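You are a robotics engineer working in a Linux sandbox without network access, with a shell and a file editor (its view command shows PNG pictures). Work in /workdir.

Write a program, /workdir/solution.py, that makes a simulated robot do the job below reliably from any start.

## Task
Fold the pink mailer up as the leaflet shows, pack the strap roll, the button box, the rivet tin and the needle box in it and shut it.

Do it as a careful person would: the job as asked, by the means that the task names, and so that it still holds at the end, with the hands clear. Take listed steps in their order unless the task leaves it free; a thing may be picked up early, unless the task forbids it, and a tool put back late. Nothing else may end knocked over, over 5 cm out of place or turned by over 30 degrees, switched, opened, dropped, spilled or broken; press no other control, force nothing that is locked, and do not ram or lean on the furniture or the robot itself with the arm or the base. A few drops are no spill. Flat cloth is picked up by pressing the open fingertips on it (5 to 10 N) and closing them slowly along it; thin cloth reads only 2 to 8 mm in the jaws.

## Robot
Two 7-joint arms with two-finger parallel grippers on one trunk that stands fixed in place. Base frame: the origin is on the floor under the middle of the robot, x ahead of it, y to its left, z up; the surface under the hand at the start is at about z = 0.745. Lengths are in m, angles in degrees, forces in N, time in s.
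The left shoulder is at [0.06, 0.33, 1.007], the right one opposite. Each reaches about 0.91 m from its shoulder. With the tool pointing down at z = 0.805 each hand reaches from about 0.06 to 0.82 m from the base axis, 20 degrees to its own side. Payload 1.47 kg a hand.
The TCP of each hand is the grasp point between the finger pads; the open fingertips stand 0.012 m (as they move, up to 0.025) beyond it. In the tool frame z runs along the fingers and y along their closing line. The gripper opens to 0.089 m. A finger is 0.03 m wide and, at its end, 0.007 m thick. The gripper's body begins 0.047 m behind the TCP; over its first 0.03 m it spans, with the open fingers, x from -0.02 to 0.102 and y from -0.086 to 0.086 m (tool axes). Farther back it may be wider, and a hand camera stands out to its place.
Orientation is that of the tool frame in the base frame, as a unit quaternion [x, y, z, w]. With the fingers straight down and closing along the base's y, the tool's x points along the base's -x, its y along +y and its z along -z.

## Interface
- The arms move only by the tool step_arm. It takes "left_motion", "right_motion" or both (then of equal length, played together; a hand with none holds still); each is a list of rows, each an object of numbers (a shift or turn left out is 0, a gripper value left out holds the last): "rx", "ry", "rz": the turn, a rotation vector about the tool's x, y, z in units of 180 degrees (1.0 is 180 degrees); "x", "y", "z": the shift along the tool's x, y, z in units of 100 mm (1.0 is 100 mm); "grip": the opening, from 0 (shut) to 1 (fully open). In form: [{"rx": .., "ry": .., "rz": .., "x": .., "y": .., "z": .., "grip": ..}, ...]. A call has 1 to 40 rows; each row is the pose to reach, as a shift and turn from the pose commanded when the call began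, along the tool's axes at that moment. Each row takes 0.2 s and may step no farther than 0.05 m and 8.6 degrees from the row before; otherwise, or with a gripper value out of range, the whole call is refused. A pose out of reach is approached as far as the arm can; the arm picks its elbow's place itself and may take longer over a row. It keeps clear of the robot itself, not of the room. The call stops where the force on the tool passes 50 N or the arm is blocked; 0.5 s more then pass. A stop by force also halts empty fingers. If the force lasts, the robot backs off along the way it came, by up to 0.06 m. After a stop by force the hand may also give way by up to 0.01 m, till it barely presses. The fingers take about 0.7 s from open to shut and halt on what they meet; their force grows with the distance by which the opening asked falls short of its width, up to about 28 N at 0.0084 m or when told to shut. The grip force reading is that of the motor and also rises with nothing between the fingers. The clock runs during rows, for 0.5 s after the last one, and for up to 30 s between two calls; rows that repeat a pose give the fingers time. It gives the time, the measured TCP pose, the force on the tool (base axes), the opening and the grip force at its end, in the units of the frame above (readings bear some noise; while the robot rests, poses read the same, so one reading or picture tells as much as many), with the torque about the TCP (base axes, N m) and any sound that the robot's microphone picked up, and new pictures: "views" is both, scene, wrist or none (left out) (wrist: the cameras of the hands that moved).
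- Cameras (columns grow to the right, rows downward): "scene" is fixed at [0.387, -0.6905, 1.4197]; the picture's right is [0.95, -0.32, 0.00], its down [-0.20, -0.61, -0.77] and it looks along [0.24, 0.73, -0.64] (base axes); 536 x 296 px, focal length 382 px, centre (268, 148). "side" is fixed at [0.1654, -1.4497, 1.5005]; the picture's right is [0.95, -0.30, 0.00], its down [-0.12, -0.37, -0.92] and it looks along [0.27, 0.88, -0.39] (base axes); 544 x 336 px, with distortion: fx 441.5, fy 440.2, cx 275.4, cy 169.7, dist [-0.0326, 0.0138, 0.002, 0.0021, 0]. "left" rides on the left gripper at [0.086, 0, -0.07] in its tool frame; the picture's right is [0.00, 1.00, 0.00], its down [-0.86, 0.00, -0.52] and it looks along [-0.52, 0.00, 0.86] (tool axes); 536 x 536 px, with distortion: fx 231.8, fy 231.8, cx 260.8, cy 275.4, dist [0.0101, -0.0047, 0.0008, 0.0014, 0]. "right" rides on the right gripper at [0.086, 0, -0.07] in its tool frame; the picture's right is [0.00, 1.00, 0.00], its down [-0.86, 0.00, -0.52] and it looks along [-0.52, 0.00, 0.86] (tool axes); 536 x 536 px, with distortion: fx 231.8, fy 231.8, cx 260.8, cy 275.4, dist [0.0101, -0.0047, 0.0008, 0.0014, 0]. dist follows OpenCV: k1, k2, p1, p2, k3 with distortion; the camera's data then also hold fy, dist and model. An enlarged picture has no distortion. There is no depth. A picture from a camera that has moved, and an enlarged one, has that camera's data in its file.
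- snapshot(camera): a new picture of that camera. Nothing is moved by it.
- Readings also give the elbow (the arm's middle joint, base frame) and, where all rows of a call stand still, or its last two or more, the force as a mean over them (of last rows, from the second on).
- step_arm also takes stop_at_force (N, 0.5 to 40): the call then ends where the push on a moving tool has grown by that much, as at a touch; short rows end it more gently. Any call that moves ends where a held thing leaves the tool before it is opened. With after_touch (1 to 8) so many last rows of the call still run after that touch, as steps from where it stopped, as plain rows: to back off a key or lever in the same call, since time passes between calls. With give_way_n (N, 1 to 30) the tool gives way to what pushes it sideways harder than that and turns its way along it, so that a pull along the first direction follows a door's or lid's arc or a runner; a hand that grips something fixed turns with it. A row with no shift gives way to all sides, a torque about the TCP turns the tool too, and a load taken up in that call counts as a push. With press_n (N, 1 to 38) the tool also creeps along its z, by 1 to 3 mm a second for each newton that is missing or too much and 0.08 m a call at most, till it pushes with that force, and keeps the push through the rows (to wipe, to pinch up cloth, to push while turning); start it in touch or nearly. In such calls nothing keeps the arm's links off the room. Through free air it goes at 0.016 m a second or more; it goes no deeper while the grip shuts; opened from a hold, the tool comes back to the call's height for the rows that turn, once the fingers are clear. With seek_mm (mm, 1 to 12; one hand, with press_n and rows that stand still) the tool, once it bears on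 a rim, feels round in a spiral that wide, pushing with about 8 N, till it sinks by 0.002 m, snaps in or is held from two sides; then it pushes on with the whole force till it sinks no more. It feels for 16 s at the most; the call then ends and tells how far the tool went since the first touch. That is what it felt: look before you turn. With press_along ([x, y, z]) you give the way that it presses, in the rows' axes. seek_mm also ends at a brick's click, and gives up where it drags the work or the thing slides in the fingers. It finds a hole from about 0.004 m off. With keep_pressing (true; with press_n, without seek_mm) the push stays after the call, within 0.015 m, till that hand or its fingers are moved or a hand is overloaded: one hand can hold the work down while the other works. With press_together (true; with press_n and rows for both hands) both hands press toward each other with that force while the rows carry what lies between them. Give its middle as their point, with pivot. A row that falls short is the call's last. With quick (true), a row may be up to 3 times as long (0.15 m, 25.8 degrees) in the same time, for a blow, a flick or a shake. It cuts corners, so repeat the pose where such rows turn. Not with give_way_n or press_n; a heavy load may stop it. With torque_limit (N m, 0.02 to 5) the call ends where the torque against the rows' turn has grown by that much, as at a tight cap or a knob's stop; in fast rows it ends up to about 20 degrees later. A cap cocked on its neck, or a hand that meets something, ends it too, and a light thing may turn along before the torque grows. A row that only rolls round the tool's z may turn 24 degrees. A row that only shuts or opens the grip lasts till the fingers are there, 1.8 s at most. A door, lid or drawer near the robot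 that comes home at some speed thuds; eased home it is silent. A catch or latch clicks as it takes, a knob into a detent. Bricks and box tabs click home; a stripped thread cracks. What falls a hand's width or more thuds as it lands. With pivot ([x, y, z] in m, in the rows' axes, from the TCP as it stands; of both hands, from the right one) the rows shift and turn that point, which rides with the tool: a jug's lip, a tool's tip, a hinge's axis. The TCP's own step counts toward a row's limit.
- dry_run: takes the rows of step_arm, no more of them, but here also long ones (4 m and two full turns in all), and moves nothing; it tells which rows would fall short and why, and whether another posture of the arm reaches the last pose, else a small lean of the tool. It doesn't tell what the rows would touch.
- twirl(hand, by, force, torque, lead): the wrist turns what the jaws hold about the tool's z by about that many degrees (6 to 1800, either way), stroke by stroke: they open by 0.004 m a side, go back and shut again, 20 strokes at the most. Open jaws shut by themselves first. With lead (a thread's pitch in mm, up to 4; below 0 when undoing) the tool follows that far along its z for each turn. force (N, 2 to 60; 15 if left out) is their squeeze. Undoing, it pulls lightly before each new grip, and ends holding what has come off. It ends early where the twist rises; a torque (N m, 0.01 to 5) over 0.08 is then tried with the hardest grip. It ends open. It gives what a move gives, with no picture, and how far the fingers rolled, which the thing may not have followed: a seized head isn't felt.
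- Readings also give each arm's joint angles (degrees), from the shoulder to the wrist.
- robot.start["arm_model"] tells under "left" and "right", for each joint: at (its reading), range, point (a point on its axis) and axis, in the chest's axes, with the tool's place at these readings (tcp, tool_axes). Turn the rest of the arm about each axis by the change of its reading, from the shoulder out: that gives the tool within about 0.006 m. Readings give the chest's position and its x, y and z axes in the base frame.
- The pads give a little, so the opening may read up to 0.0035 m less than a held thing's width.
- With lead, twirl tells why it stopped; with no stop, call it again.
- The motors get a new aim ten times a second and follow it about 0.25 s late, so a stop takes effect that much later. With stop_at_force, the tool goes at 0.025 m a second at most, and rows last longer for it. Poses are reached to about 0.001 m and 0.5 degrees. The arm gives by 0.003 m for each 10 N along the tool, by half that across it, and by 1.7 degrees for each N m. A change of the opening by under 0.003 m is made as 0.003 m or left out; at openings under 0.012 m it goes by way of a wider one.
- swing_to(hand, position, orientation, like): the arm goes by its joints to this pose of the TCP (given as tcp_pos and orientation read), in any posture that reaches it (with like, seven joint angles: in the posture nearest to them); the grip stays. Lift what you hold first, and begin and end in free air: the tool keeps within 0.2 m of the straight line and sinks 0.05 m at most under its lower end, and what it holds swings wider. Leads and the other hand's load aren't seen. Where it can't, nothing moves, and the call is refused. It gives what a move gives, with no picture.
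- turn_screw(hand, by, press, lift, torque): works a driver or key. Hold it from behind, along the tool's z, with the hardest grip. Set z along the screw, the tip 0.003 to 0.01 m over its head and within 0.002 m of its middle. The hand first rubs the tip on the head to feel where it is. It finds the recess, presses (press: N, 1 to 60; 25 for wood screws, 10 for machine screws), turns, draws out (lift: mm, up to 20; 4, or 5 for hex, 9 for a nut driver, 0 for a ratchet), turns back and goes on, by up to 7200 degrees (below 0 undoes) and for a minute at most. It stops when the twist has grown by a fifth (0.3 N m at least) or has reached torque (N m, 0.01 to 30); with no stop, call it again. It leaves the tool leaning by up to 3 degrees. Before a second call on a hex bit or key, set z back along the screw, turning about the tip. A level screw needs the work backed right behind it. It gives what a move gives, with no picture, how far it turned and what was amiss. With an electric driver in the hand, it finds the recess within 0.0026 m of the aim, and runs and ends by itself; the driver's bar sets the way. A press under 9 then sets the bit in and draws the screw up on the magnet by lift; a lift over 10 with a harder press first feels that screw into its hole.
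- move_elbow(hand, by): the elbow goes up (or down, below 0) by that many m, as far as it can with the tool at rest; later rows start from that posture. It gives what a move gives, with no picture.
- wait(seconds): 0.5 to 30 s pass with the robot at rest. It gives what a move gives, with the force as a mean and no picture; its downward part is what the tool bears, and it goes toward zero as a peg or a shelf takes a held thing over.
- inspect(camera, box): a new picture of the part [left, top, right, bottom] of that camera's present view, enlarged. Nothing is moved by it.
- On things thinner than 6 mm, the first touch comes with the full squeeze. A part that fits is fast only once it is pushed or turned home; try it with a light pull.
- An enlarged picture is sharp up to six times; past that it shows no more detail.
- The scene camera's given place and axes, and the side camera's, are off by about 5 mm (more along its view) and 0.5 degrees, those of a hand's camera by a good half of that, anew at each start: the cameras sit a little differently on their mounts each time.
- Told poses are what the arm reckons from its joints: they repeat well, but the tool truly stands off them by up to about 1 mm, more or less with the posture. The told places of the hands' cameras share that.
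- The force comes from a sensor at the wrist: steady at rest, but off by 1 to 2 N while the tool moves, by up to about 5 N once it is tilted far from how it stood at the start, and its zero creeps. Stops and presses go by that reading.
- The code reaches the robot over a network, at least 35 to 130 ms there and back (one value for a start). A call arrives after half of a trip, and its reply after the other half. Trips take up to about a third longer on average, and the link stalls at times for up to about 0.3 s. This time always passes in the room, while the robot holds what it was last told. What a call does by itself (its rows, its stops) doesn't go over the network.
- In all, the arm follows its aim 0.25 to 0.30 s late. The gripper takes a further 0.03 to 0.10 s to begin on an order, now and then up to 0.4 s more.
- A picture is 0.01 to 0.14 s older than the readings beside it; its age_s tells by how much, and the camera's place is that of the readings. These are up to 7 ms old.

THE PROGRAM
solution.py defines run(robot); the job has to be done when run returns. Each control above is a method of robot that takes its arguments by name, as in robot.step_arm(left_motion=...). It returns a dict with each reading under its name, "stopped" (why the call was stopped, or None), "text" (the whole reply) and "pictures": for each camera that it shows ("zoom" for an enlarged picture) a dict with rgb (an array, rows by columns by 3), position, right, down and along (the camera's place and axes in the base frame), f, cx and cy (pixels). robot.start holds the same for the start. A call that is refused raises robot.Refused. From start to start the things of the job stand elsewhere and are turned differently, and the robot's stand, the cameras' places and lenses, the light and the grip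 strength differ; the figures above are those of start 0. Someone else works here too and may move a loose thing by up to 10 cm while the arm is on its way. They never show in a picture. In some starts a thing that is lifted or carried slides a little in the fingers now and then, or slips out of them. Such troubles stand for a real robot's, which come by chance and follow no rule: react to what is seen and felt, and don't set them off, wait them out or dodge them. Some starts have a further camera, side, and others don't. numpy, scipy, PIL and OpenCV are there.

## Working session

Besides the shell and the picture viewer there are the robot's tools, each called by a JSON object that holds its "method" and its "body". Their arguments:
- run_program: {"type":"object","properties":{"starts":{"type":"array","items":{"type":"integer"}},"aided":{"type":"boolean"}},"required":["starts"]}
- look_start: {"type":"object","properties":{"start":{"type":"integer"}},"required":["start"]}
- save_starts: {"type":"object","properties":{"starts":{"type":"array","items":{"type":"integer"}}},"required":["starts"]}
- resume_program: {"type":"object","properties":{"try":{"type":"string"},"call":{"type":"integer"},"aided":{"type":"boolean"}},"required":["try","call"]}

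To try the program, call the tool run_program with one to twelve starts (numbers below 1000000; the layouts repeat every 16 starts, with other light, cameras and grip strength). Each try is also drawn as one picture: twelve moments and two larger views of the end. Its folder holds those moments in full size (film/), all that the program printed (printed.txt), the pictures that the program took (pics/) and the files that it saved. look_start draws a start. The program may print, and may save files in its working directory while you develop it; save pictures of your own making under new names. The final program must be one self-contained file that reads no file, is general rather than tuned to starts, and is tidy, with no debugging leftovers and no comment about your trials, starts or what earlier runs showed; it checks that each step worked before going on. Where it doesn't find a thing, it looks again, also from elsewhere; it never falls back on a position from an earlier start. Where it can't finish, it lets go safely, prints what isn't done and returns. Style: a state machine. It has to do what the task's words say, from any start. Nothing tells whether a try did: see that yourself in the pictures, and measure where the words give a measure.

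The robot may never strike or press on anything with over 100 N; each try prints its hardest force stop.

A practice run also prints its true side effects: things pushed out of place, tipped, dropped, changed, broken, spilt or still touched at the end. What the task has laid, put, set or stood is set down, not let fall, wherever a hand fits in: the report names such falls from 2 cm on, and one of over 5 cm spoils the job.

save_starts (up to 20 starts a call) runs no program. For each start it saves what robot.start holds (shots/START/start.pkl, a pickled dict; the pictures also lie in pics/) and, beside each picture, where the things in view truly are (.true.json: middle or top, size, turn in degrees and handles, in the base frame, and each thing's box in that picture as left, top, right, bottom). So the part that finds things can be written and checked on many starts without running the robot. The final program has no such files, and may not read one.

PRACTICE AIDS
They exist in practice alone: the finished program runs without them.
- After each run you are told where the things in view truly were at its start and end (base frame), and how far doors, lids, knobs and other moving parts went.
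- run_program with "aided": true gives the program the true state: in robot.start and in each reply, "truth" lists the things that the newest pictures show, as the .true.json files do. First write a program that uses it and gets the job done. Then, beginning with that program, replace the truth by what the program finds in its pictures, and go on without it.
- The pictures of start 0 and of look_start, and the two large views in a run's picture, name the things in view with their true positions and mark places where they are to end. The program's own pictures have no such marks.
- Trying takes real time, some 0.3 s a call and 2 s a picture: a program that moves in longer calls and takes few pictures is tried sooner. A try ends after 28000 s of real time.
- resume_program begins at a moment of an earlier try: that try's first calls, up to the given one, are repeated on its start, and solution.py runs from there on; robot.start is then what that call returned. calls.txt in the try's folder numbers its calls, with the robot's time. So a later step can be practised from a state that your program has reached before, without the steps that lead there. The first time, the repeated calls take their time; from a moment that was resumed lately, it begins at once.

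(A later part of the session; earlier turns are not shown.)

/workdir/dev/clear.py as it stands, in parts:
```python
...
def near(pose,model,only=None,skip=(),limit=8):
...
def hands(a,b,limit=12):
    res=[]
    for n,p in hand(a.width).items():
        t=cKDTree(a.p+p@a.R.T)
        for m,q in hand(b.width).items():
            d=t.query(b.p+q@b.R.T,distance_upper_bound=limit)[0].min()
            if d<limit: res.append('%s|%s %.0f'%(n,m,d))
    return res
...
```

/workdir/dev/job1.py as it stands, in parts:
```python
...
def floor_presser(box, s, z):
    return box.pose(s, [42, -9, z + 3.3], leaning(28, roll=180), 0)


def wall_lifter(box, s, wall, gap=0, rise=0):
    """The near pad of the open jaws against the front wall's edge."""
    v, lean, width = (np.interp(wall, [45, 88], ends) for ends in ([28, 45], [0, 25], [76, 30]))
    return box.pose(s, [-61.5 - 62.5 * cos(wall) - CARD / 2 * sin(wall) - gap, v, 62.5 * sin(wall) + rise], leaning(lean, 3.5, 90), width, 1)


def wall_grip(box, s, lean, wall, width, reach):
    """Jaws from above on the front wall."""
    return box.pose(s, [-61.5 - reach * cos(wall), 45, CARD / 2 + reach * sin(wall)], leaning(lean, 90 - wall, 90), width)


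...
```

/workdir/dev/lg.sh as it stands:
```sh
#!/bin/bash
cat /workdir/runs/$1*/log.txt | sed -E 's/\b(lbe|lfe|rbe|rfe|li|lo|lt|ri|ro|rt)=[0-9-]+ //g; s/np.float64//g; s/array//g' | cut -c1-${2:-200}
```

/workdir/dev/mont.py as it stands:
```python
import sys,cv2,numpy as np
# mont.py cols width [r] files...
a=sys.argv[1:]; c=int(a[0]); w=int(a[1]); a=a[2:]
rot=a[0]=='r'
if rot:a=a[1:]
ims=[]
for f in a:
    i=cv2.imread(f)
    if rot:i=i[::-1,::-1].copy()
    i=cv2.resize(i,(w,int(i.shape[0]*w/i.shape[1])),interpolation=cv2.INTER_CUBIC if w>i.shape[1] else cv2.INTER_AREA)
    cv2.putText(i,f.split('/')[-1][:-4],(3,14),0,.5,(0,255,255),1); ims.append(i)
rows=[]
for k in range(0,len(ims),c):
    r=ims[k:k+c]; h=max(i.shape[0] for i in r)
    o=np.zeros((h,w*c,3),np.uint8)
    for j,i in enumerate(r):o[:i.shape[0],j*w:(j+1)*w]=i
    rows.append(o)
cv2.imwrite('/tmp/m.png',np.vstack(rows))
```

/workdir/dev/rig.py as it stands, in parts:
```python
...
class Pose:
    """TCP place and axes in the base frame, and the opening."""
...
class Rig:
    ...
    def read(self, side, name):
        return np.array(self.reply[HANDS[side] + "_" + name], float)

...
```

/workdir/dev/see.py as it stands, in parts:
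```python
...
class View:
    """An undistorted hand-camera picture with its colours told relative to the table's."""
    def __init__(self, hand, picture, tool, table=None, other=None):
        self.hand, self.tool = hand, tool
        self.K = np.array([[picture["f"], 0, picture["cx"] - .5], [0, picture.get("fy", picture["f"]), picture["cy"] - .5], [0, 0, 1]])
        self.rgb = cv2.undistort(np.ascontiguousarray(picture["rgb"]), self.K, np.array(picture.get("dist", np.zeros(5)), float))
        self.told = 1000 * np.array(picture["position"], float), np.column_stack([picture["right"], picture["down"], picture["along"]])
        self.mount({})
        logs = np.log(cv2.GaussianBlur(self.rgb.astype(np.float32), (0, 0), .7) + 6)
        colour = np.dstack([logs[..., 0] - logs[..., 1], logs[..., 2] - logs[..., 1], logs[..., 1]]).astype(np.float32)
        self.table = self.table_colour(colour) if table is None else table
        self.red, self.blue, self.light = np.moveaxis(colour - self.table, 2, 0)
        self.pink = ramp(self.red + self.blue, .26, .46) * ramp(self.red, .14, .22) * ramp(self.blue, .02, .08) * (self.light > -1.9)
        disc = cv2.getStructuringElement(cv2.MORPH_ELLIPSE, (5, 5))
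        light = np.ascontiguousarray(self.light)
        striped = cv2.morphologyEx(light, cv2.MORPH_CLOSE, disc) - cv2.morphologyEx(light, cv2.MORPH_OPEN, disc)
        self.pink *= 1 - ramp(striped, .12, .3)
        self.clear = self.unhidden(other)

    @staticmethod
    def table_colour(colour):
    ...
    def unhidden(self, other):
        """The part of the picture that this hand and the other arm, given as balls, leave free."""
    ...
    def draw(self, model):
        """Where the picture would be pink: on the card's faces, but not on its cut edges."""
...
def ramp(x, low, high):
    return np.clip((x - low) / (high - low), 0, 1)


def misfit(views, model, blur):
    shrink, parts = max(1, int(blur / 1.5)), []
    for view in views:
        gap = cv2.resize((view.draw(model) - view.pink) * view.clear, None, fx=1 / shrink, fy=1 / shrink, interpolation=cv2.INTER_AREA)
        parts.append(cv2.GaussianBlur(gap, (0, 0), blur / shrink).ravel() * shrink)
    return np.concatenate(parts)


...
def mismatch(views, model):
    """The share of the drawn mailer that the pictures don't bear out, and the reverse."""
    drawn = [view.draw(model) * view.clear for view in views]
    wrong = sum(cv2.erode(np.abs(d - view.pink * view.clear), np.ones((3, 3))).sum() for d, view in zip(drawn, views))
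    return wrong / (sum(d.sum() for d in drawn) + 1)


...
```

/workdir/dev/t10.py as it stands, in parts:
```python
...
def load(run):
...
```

```bash
cd /workdir; cat > /tmp/c1.py <<'EOF'
import sys; sys.path.insert(0,'/workdir/dev')
from clear import *
for a in (22,40,52,64,70,76,82,88):
    L=wall_lifter(B,1,a,0,-np.interp(a,[22,37,88],[16,16,26])); R=floor_presser(B,-1,0)
    print(a,round(L.width),hands(L,R,40),near(L,{**M,'front':a},skip=('f+/front',),limit=8))
print(hands(wall_grip(B,1,25,88,22,35),floor_presser(B,-1,0),40))
EOF
python3 /tmp/c1.py
```

```text
(no output)
```

```bash
cd /workdir; cat dev/fake.py | cut -c1-220 | head -110
```

```text
# offline kinematic run of the job: python3 dev/fake.py [start...] ; env V=1 verbose, X= goal x
import sys,os,pickle,json,glob; sys.path.insert(0,'/workdir/dev')
from kin import K,gap,np,Rot
import cv2
src=''.join(open(f).read() for f in ['/workdir/dev/rig.py']+sorted(glob.glob('/workdir/dev/see*.py'))+sorted(glob.glob('/workdir/dev/job?.py')))
G={'print':lambda *a:None}; exec(compile('\n'.join(l for l in src.split('\n') if not l.rstrip().endswith('# dbg')),'sol','exec'),G)
WALL=[.777,.647,.689,.58,.662,.698,.532,.641,.614,.668,.675,.594,.727,.608,.749,.661]
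def jac(k,q):
    t,r,P,A=k.fk(q); return t,r,P,np.vstack([np.cross(A,t-P).T,A.T])
def follow(k,q,p,R,n=3):
    for share in [1/i for i in range(n,0,-1)]+[1]:
        t,r,P,J=jac(k,q); e=share*np.r_[p-t,cv2.Rodrigues(R@r.T)[0].ravel()]; W=np.ones(7)
        for _ in range(3):
            Jw=J*W; dq=W*(Jw.T@np.linalg.solve(Jw@Jw.T+1e-4*np.eye(6),e)); over=((q+dq<k.lim[:,0])|(q+dq>k.lim[:,1]))&(W>0)
            if not over.any(): break
            W[over]=0
        q=np.clip(q+dq,*k.lim.T)
    t,r,P,A=k.fk(q); return q,max(1000*np.linalg.norm(p-t),np.degrees(np.linalg.norm(cv2.Rodrigues(R@r.T)[0])))
def swivel(h,q):
    P=K[h].fk(q)[2]; a=P[4]-P[0]; a/=np.linalg.norm(a); e=P[3]-P[0]; side=np.cross([0,0,1],a); side/=np.linalg.norm(side); up=np.cross(a,side)
    return np.degrees(np.arctan2(e@side,e@up))*(1 if h=='left' else -1)
class Fake:
    Refused=Exception
    def __init__(s,i):
        st=pickle.load(open(f'/workdir/shots/{i}/start.pkl','rb')); s.q={h:np.radians(st[h+'_joint angles']) for h in K}
        s.cmd={h:K[h].fk(s.q[h])[:2] for h in K}; s.w={h:.0888 for h in K}; s.t=0; s.log=[]; s.tag=''
        s.start={**s.reply(),'arm_model':st['arm_model'],'chest position':st['chest position']}
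    def reply(s,stopped=None):
        r=dict(stopped=stopped,text='click',time=s.t)
        for h in K:
            p,R=s.cmd[h]; r.update({h+'_tcp_pos':p,h+'_orientation':Rot.from_matrix(R).as_quat(),h+'_width':max(s.w[h],.003),h+'_contact_force':np.zeros(3),h+'_joint angles':np.degrees(s.q[h]),h+'_elbow':K[h].fk(s.q[h])[
        return r
    def note(s,h,err,jump):
        q=np.degrees(s.q[h]); f=sys._getframe(); names=[]
        while f: names.append(f.f_code.co_name+':%d'%f.f_lineno) if f.f_code.co_filename=='sol' else 0; f=f.f_back
        names=[n for n in names if n.split(':')[0] not in('call','move','go','travel','press','safe_rows','raise_elbow')]
        s.log.append(dict(sw=swivel(h,s.q[h]),h=h,q=q,err=err,jump=jump,ey=K[h].fk(s.q[h])[2][2:4,1].max(),ez=K[h].fk(s.q[h])[2][2:6,2].min(),gap=gap(s.q['left'],s.q['right'])[0],where='<'.join(names[:2]),lim=np.degrees(
    def step_arm(s,left_motion=None,right_motion=None,stop_at_force=None,quick=False,**kw):
        rows={h:m for h,m in(('left',left_motion),('right',right_motion)) if m}; base=dict(s.cmd); n=len(next(iter(rows.values()))); assert 0<n<=40
        for i in range(n):
            for h,m in rows.items():
                r=m[i]; p0,R0=base[h]; p=p0+R0@np.array([r['x'],r['y'],r['z']])*.1; R=R0@Rot.from_rotvec(np.pi*np.array([r['rx'],r['ry'],r['rz']])).as_matrix()
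                assert np.linalg.norm(p-s.cmd[h][0])<.05*(3 if quick else 1) and np.degrees(Rot.from_matrix(R.T@s.cmd[h][1]).magnitude())<8.6*(3 if quick else 1)
                q0=s.q[h]; s.q[h],err=follow(K[h],q0,p,R)
                if err>1: s.q[h],err=follow(K[h],q0,p,R,16)
                pass; s.cmd[h]=(p,R); s.w[h]=r['grip']*.0888; s.note(h,err,np.degrees(abs(s.q[h]-q0).max()))
        s.t+=.2*n+.6
        return s.reply('as much as was asked' if stop_at_force and stop_at_force<6 else None)
    def swing_to(s,hand,position,orientation,like):
        q0=s.q[hand]; p0=s.cmd[hand][0]; s.cmd[hand]=(np.array(position),Rot.from_quat(orientation).as_matrix()); s.q[hand],_=follow(K[hand],np.radians(like),*s.cmd[hand],20); s.t+=4
        dev=max(np.linalg.norm(K[hand].fk(q0+t*(s.q[hand]-q0))[0]-p0-t*(position-p0)) for t in np.linspace(0,1,9)); s.swings=getattr(s,'swings',[])+[round(1000*dev)]; return s.reply()
    def wait(s,seconds): s.t+=seconds; return s.reply()
    def move_elbow(s,hand,by):
        k=K[hand]; z0=k.fk(s.q[hand])[2][3,2]
        for _ in range(200):
            t,r,P,J=jac(k,s.q[hand]); n=np.linalg.svd(J)[2][-1]; best=None
            for d in(.03,-.03):
                q,err=follow(k,np.clip(s.q[hand]+d*n,*k.lim.T),*s.cmd[hand],1); z=k.fk(q)[2][3,2]
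                if err<.5 and (z-P[3,2])*np.sign(by)>2e-5 and abs(z-z0)<abs(by): best=q
            if best is None: break
            s.q[hand]=best
        s.t+=1.3; s.elbows=getattr(s,'elbows',0)+1; s.note(hand,0,0); return s.reply()
BLANK=[(556,65),(422,30),(436,52),(449,-65),(556,-31),(588,14),(579,-148),(524,-24),(445,-45),(522,32),(395,12),(476,-126),(487,47),(485,-81),(564,84),(553,30)]
def _it(i):
    T={}
    for f in glob.glob(f'/workdir/shots/{i}/pics/*.true.json'):
        t=json.load(open(f)); T.update({x['name']:x for x in (t if isinstance(t,list) else t['things'])})
    return {n:(1000*T[n]['centre'][0],1000*T[n]['centre'][1],T[n]['yaw']+90) for n in G['ITEMS']}
ITEMPOS=[_it(i) for i in range(16)]
def run(i,until='done'):
    rob=Fake(i); job=G['Job'](rob); Frame=G['Frame']
    T=json.load(open(f'/workdir/shots/{i}/pics/000_scene.true.json')); T={t['name']:t for t in (T if isinstance(T,list) else T['things'])}; job.T=T
    yaw=(T['pink mailer']['yaw']+90+90)%180-90; job.model=dict(x=BLANK[i][0],y=BLANK[i][1],yaw=yaw)
    def look(*a):
        if job.model.get('front')==15: job.model['front']=23
        job.doubtful=[]
        if job.model.get('back')==83: pass
        return []
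    job.look=look; job.rig.force=lambda s: job.box.R@([5.5,0,27] if s==job.worker else [-11,0,0])
    job.view=lambda *a,**k:None; job.check_grip=lambda:None; job.pinched=lambda s:True; job.gripped=lambda:True; job.model['front']=0; job.inside=lambda sp:job.item is None
    IT=ITEMPOS[i]; job.spots={n:Frame(*IT[n],750) for n in IT}; G['find_item']=lambda v,item,z=0:([Frame(*IT[n],750) for n in IT if G['ITEMS'][n] is item][0],1)
    exec(open('/workdir/dev/fakehooks.py').read(),dict(G,job=job,rob=rob,T=T))
    job.spread(BLANK[i][0]+25,BLANK[i][1],200)
    for roll in(90,165): job.rig.travel({s:[job.hover(s,-55,175,135,40,roll)]*2 for s in(1,-1)})
    job.goal=Frame(float(os.environ.get('X',465 if BLANK[i][0]<440 else 495)),BLANK[i][1]*.88,0); job.worker=1 if BLANK[i][1]*.88>45 else -1
    if 'W' in os.environ: job.worker=int(os.environ['W'])
    state='front_wall'
    while state not in(until,'done') and hasattr(job,state): state=getattr(job,state)()
    return rob
if __name__=='__main__':
    for i in map(int,sys.argv[1:]):
        rob=run(i,os.environ.get('U','done')); L=rob.log; bad={}
        for e in L:
            for name,flag,val in(('wall',e['h']=='left' and e['ey']>WALL[i]-.09,1000*(e['ey']+.06-WALL[i])),('err',e['err']>2,e['err']),('lim',e['lim']<3,-e['lim']),('gap',e['gap']<.005,-1000*e['gap']),('jump',e['jump']>
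                key=(e['where'],e['h'][0],name)
                if flag and (key not in bad or val>bad[key][0]): bad[key]=(val,e['q'].round().astype(int).tolist())
        print(i,'t=%.0f'%rob.t,'el',getattr(rob,'elbows',0),getattr(rob,'swings',''),*['%s J3 %d..%d sw %d..%d'%(h[0],*[f(e[k] if k=='sw' else e['q'][2] for e in L if e['h']==h) for k in('q','sw') for f in(min,max)]) for
        if os.environ.get('V'):
            for k,v in bad.items():
                if k[2] in os.environ['V'] or os.environ['V']=='1': print('    ',*k,'%.0f'%v[0],v[1])
```

```bash
cd /workdir; python3 /tmp/c1.py; echo rc $?; ls /tmp/*.py | head -50 | tr '\n' ' '
```

```text
rc 0
/tmp/a.py /tmp/b.py /tmp/c.py /tmp/c1.py /tmp/c2.py /tmp/col.py /tmp/d.py /tmp/e.py /tmp/g.py /tmp/nat.py /tmp/pol.py /tmp/t.py 
```

```bash
cd /workdir; sed -i 's/^from clear import \*/from clear import *\nfrom builtins import print/' /tmp/c1.py; python3 /tmp/c1.py
```

```text
22 76 ['knuckle|knuckle 31', 'knuckle|body 23', 'body|black 34'] []
40 76 ['knuckle|knuckle 21', 'knuckle|body 12', 'knuckle|black 38', 'body|body 38', 'body|black 32'] []
52 69 ['knuckle|knuckle 21', 'knuckle|body 16', 'body|body 38', 'body|black 38', 'cam|black 39'] []
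64 56 ['knuckle|knuckle 32', 'knuckle|body 28', 'cam|black 36'] []
70 49 ['knuckle|knuckle 38', 'knuckle|body 34', 'cam|black 34'] []
76 43 ['cam|black 35'] []
82 36 ['cam|black 38'] []
88 30 [] ['knuckle/front 7']
[]
```

```bash
cd /workdir; cp dev/job1.py dev/old/job1_061.py; cp dev/job2.py dev/old/job2_061.py; cp dev/see.py dev/old/see_061.py; cp dev/rig.py dev/old/rig_061.py; cat runs/061_start21/printed.txt | cut -c1-200 | head; dev/lg.sh 061_start21 200 | head -30; ls runs/061_start21/*.jpg | head -30 | xargs -n1 basename | tr '\n' ' '; cat dev/t10.py | cut -c1-250
```

```text
25 front_wall TROUBLE the mailer does not look as it should
62 front_wall TROUBLE the front wall is not between the pads
75 recover TROUBLE the mailer does not look as it should
99 place TROUBLE the front wall is not between the pads
120 place TROUBLE the front wall is not between the pads
131 recover TROUBLE the mailer does not look as it should
146 recover TROUBLE the mailer does not look as it should
160 recover TROUBLE the mailer does not look as it should
Not done: creasing the front wall; raising the back wall; turning the ears in; raising the side flaps; rolling the side walls over; packing the button box, needle box, strap roll, rivet tin; checking 
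== survey 0.0
12 SEEN 587.2 14.5 y-2.0  mis 0.07 |  | 588 14 746 y-2 t0 | L 0.0 0.0 0.1 R -0.2 0.1 0.3 
14 SEEN 586.9 13.2 y-2.1  mis 0.19 |  | 588 14 746 y-2 t0 | L -0.1 -0.1 0.0 R -0.5 0.7 -0.1 
18 SEEN 586.0 13.8 y-2.3  mis 0.08 |  | 588 14 746 y-2 t0 | L 0.1 -0.1 0.0 R -0.4 0.1 0.1 
18 SEEN 585.7 14.6 y-1.9  mis 0.08 |  | 588 14 746 y-2 t0 | L 0.1 -0.1 0.0 R -0.4 0.1 0.1 
18 mounts [-0.2, 0.1, -0.4, 0.1, -2.2, 1.4, -1.2, 0.4, 0.1, 0.2, -1.3, -0.4, 3.1, -1.2] |  | 588 14 746 y-2 t0 | L 0.1 -0.1 0.0 R -0.4 0.1 0.1 
18 goal [495.          17.64994996 745.        ] 399.0 |  | 588 14 746 y-2 t0 | L 0.1 -0.1 0.0 R -0.4 0.1 0.1 
== front_wall 17.7
25 doubt [('front', 33, 41)] 25507 25231 |  | 588 14 746 y-2 t0 | L 0.2 0.1 0.0 R -0.7 0.5 -0.2 
25 SEEN 573.0 -0.8 y-6.5 f=33 mis 0.42 |  | 588 14 746 y-2 t0 | L 0.2 0.1 0.0 R -0.7 0.5 -0.2 
25 TROUBLE the mailer does not look as it should |  | 588 14 746 y-2 t0 | L 0.2 0.1 0.0 R -0.7 0.5 -0.2 
== recover 24.7
40 doubt [('front', 0, 0)] 756 756 |  | 588 14 746 y-2 t0 | L -0.2 -0.1 -0.3 R -0.4 0.3 -0.4 
40 SEEN 586.7 14.6 y-2.3 f=0 mis 0.02 |  | 588 14 746 y-2 t0 | L -0.2 -0.1 -0.3 R -0.4 0.3 -0.4 
== front_wall 40.0
45 SEEN 577.5 6.3 y-5.7 f=23 mis 0.10 |  | 588 14 746 y-2 t0 | L 0.1 -0.2 0.0 R 0.1 0.1 -0.3 
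48 level -0.3 |  | 588 14 746 y-2 t0 | L -0.8 0.8 4.5 R -0.5 0.0 0.0 
62 TROUBLE the front wall is not between the pads |  | 588 14 746 y-2 t0 | L -1.0 0.9 -0.1 R 6.3 -1.8 24.9 
== recover 61.6
75 doubt [('front', 71, -3)] 41766 40454 |  | 580 10 747 y-2 t0 | L -0.1 0.1 0.0 R -0.6 0.2 0.0 
75 SEEN 577.7 7.6 y-2.1 f=71 mis 0.34 |  | 580 10 747 y-2 t0 | L -0.1 0.1 0.0 R -0.6 0.2 0.0 
75 TROUBLE the mailer does not look as it should |  | 580 10 747 y-2 t0 | L -0.1 0.1 0.0 R -0.6 0.2 0.0 
== recover 75.1
88 doubt [('front', 66, -1)] 9432 8549 |  | 580 10 747 y-2 t0 | L 0.1 -0.2 -0.1 R -0.6 0.7 0.1 
88 SEEN 579.0 10.4 y-2.2 f=66 mis 0.15 |  | 580 10 747 y-2 t0 | L 0.1 -0.2 -0.1 R -0.6 0.7 0.1 
== front_wall 88.5
== place 88.5
95 SEEN 578.9 10.6 y-2.0 f=88 mis 0.00 |  | 580 10 747 y-2 t0 | L -1.0 1.1 -0.1 R -0.7 0.0 -0.2 
99 TROUBLE the front wall is not between the pads |  | 580 10 747 y-2 t0 | L -1.0 1.2 -0.1 R -0.6 -0.1 -0.1 
== recover 99.3
fit01_left.jpg fit01_right.jpg fit02_left.jpg fit02_right.jpg fit03_left.jpg fit03_right.jpg fit04_left.jpg fit04_right.jpg fit05_left.jpg fit06_left.jpg fit06_right.jpg fit07_left.jpg fit08_left.jpg fit08_right.jpg fit09_left.jpg fit09_right.jpg fit10_right.jpg fit11_left.jpg fit11_right.jpg fit12_right.jpg fit13_left.jpg fit13_right.jpg fit14_left.jpg fit14_right.jpg fit15_left.jpg fit15_right.jpg import sys,glob,json,re,os; os.environ['OMP_NUM_THREADS']='1'
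import numpy as np,cv2
from PIL import Image
src=''.join(open('/workdir/dev/'+f).read() for f in('rig.py','see.py','see2.py')); exec(src)
CAM=np.array([[0,1,0],[-.8558,0,-.5173],[-.5173,0,.8558]]).T
def tool_of(j,w):
    A=np.column_stack([j['right'],j['down'],j['along']]); R=Rotation.from_matrix(A@CAM.T).as_matrix(); return Pose(1000*np.array(j['position'])-R@[86,0,-70],R,w)
def load(run):
    fs=sorted(glob.glob(f'/workdir/runs/{run}/pics/*_left.json')+glob.glob(f'/workdir/runs/{run}/pics/*_right.json'))
    fs=[f for f in fs if not os.path.basename(f).startswith('000')][-6:]
    P=[]
    for i,f in enumerate(fs):
        j=json.load(open(f)); j['rgb']=np.array(Image.open(f[:-5]+'.png').convert('RGB')); P.append((f.split('_')[-1][:-5],j,tool_of(j,88.8 if i<2 else 40)))
    V=[]
    for i,(h,j,t) in enumerate(P):
        o=P[i^1][2]; V.append(View(h,j,t,None if i<2 else V[i%2].table,arm_balls(o,o.p+[-300,0,300])))
    l=[l for l in open(f'/workdir/runs/{run}/log.txt') if 'SEEN' in l][3]; a=l.split(); t=l.split('|')[2].split()
    return V,dict(x=float(a[2]),y=float(a[3]),yaw=float(a[4][1:])),np.array([float(t[0]),float(t[1])])
```

```bash
cd /workdir; R=runs/061_start21; python3 dev/mont.py 4 380 $R/fit02_left.jpg $R/fit02_right.jpg $R/fit03_left.jpg $R/fit05_left.jpg $R/fit08_left.jpg $R/fit08_right.jpg $R/fit09_left.jpg $R/fit10_right.jpg
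```

```text
(no output)
```

View /tmp/m.png

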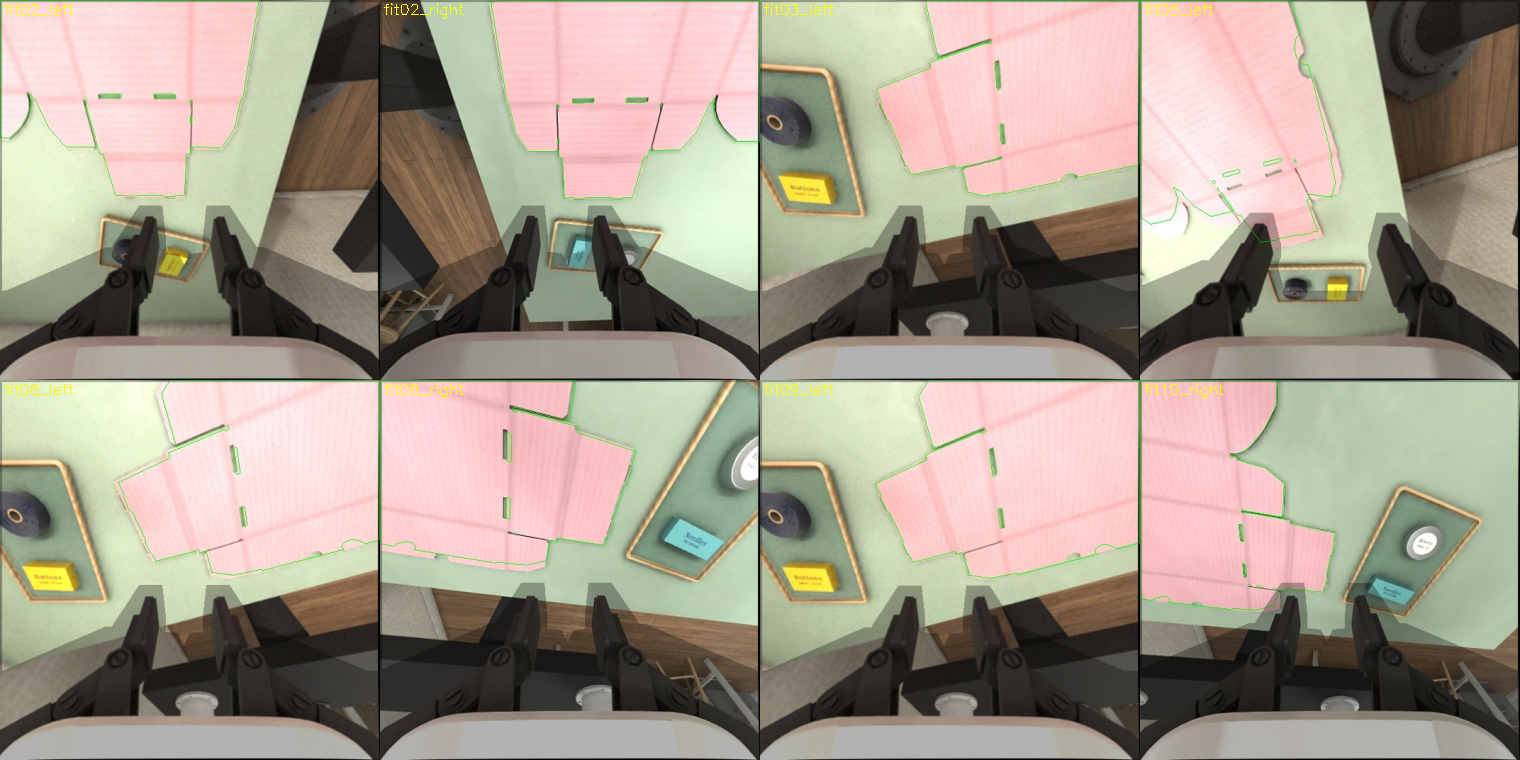

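```bash
cd /workdir; python3 - <<'EOF'
import re
s=open('dev/see.py').read()
old=s[s.index("        self.pink = ramp(self.red + self.blue"):s.index("        disc = cv2.getStructuringElement")]
new='''        burnt = cv2.dilate(self.rgb, np.ones((3, 3), np.uint8)) >= 250
        red = np.where(burnt[..., 0], np.maximum(self.red, 3 * self.blue), self.red)
        self.pink = ramp(red + self.blue, .26, .46) * ramp(red, .14, .22) * ramp(self.blue, .02, .08) * (self.light > -1.9)
'''
s=s.replace(old,new)
s=s.replace("        self.clear = self.unhidden(other)\n","        self.clear = self.unhidden(other)\n        self.sure = self.clear * ~(burnt[..., 0] & burnt[..., 1])\n")
s=s.replace("(view.draw(model) - view.pink) * view.clear","(view.draw(model) - view.pink) * view.sure")
s=s.replace("""    drawn = [view.draw(model) * view.clear for view in views]
    wrong = sum(cv2.erode(np.abs(d - view.pink * view.clear)""","""    drawn = [view.draw(model) * view.sure for view in views]
    wrong = sum(cv2.erode(np.abs(d - view.pink * view.sure)""")
open('dev/see.py','w').write(s)
EOF
cat > dev/vw.py <<'EOF'
import sys,glob,json,re,os; os.environ['OMP_NUM_THREADS']='1'
import numpy as np,cv2
from PIL import Image
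src=''.join(open('/workdir/dev/'+f).read() for f in('rig.py','see.py','see2.py')); exec(src)
CAM=np.array([[0,1,0],[-.8558,0,-.5173],[-.5173,0,.8558]]).T
def tool_of(j,w):
    A=np.column_stack([j['right'],j['down'],j['along']]); R=Rotation.from_matrix(A@CAM.T).as_matrix(); return Pose(1000*np.array(j['position'])-R@[86,0,-70],R,w)
def pic(f):
    j=json.load(open(f[:-4]+'.json')); j['rgb']=np.array(Image.open(f).convert('RGB')); return j
def view(f,w=40,table=None):
    j=pic(f); return View(f.split('_')[-1][:-4],j,tool_of(j,w),table)
def show(vs,cols=4,size=380,out='/tmp/m.png'):
    ims=[]
    for v in vs:
        m=np.dstack([v.pink*255]*3)*(.5+.5*v.sure[...,None]); m[...,0]+=90*(1-v.sure)
        ims+= [cv2.resize(v.rgb[...,::-1],(size,size),interpolation=cv2.INTER_AREA),cv2.resize(np.clip(m,0,255).astype(np.uint8),(size,size),interpolation=cv2.INTER_AREA)]
    ims=[i[:int(size*.78)] for i in ims]
    while len(ims)%cols: ims.append(ims[0]*0)
    cv2.imwrite(out,np.vstack([np.hstack(ims[k:k+cols]) for k in range(0,len(ims),cols)]))
if __name__=='__main__':
    vs=[]
    for f in sys.argv[1:]:
        first=sorted(glob.glob(os.path.dirname(f)+'/*_'+f.split('_')[-1]))[0]
        vs.append(view(f,40,view(first).table))
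    show(vs)
EOF
ls runs/061_start21/pics/*.png | xargs -n1 basename | head -32 | tr '\n' ' '
```

```text
000_left.png 000_right.png 000_scene.png 000_side.png 001_left.png 002_right.png 006_left.png 007_right.png 012_left.png 013_right.png 018_left.png 019_right.png 021_left.png 022_right.png 025_left.png 026_right.png 029_left.png 030_left.png 031_right.png 032_scene.png 042_left.png 043_right.png 048_left.png 061_left.png 062_right.png 063_scene.png 073_left.png 074_right.png 075_left.png 076_right.png 077_scene.png 086_left.png xargs: basename: terminated by signal 13
```

```bash
cd /workdir; P=runs/061_start21/pics; python3 dev/vw.py $P/012_left.png $P/013_right.png $P/018_left.png $P/029_left.png $P/073_left.png $P/074_right.png $P/030_left.png $P/031_right.png
```

```text
(no output)
```

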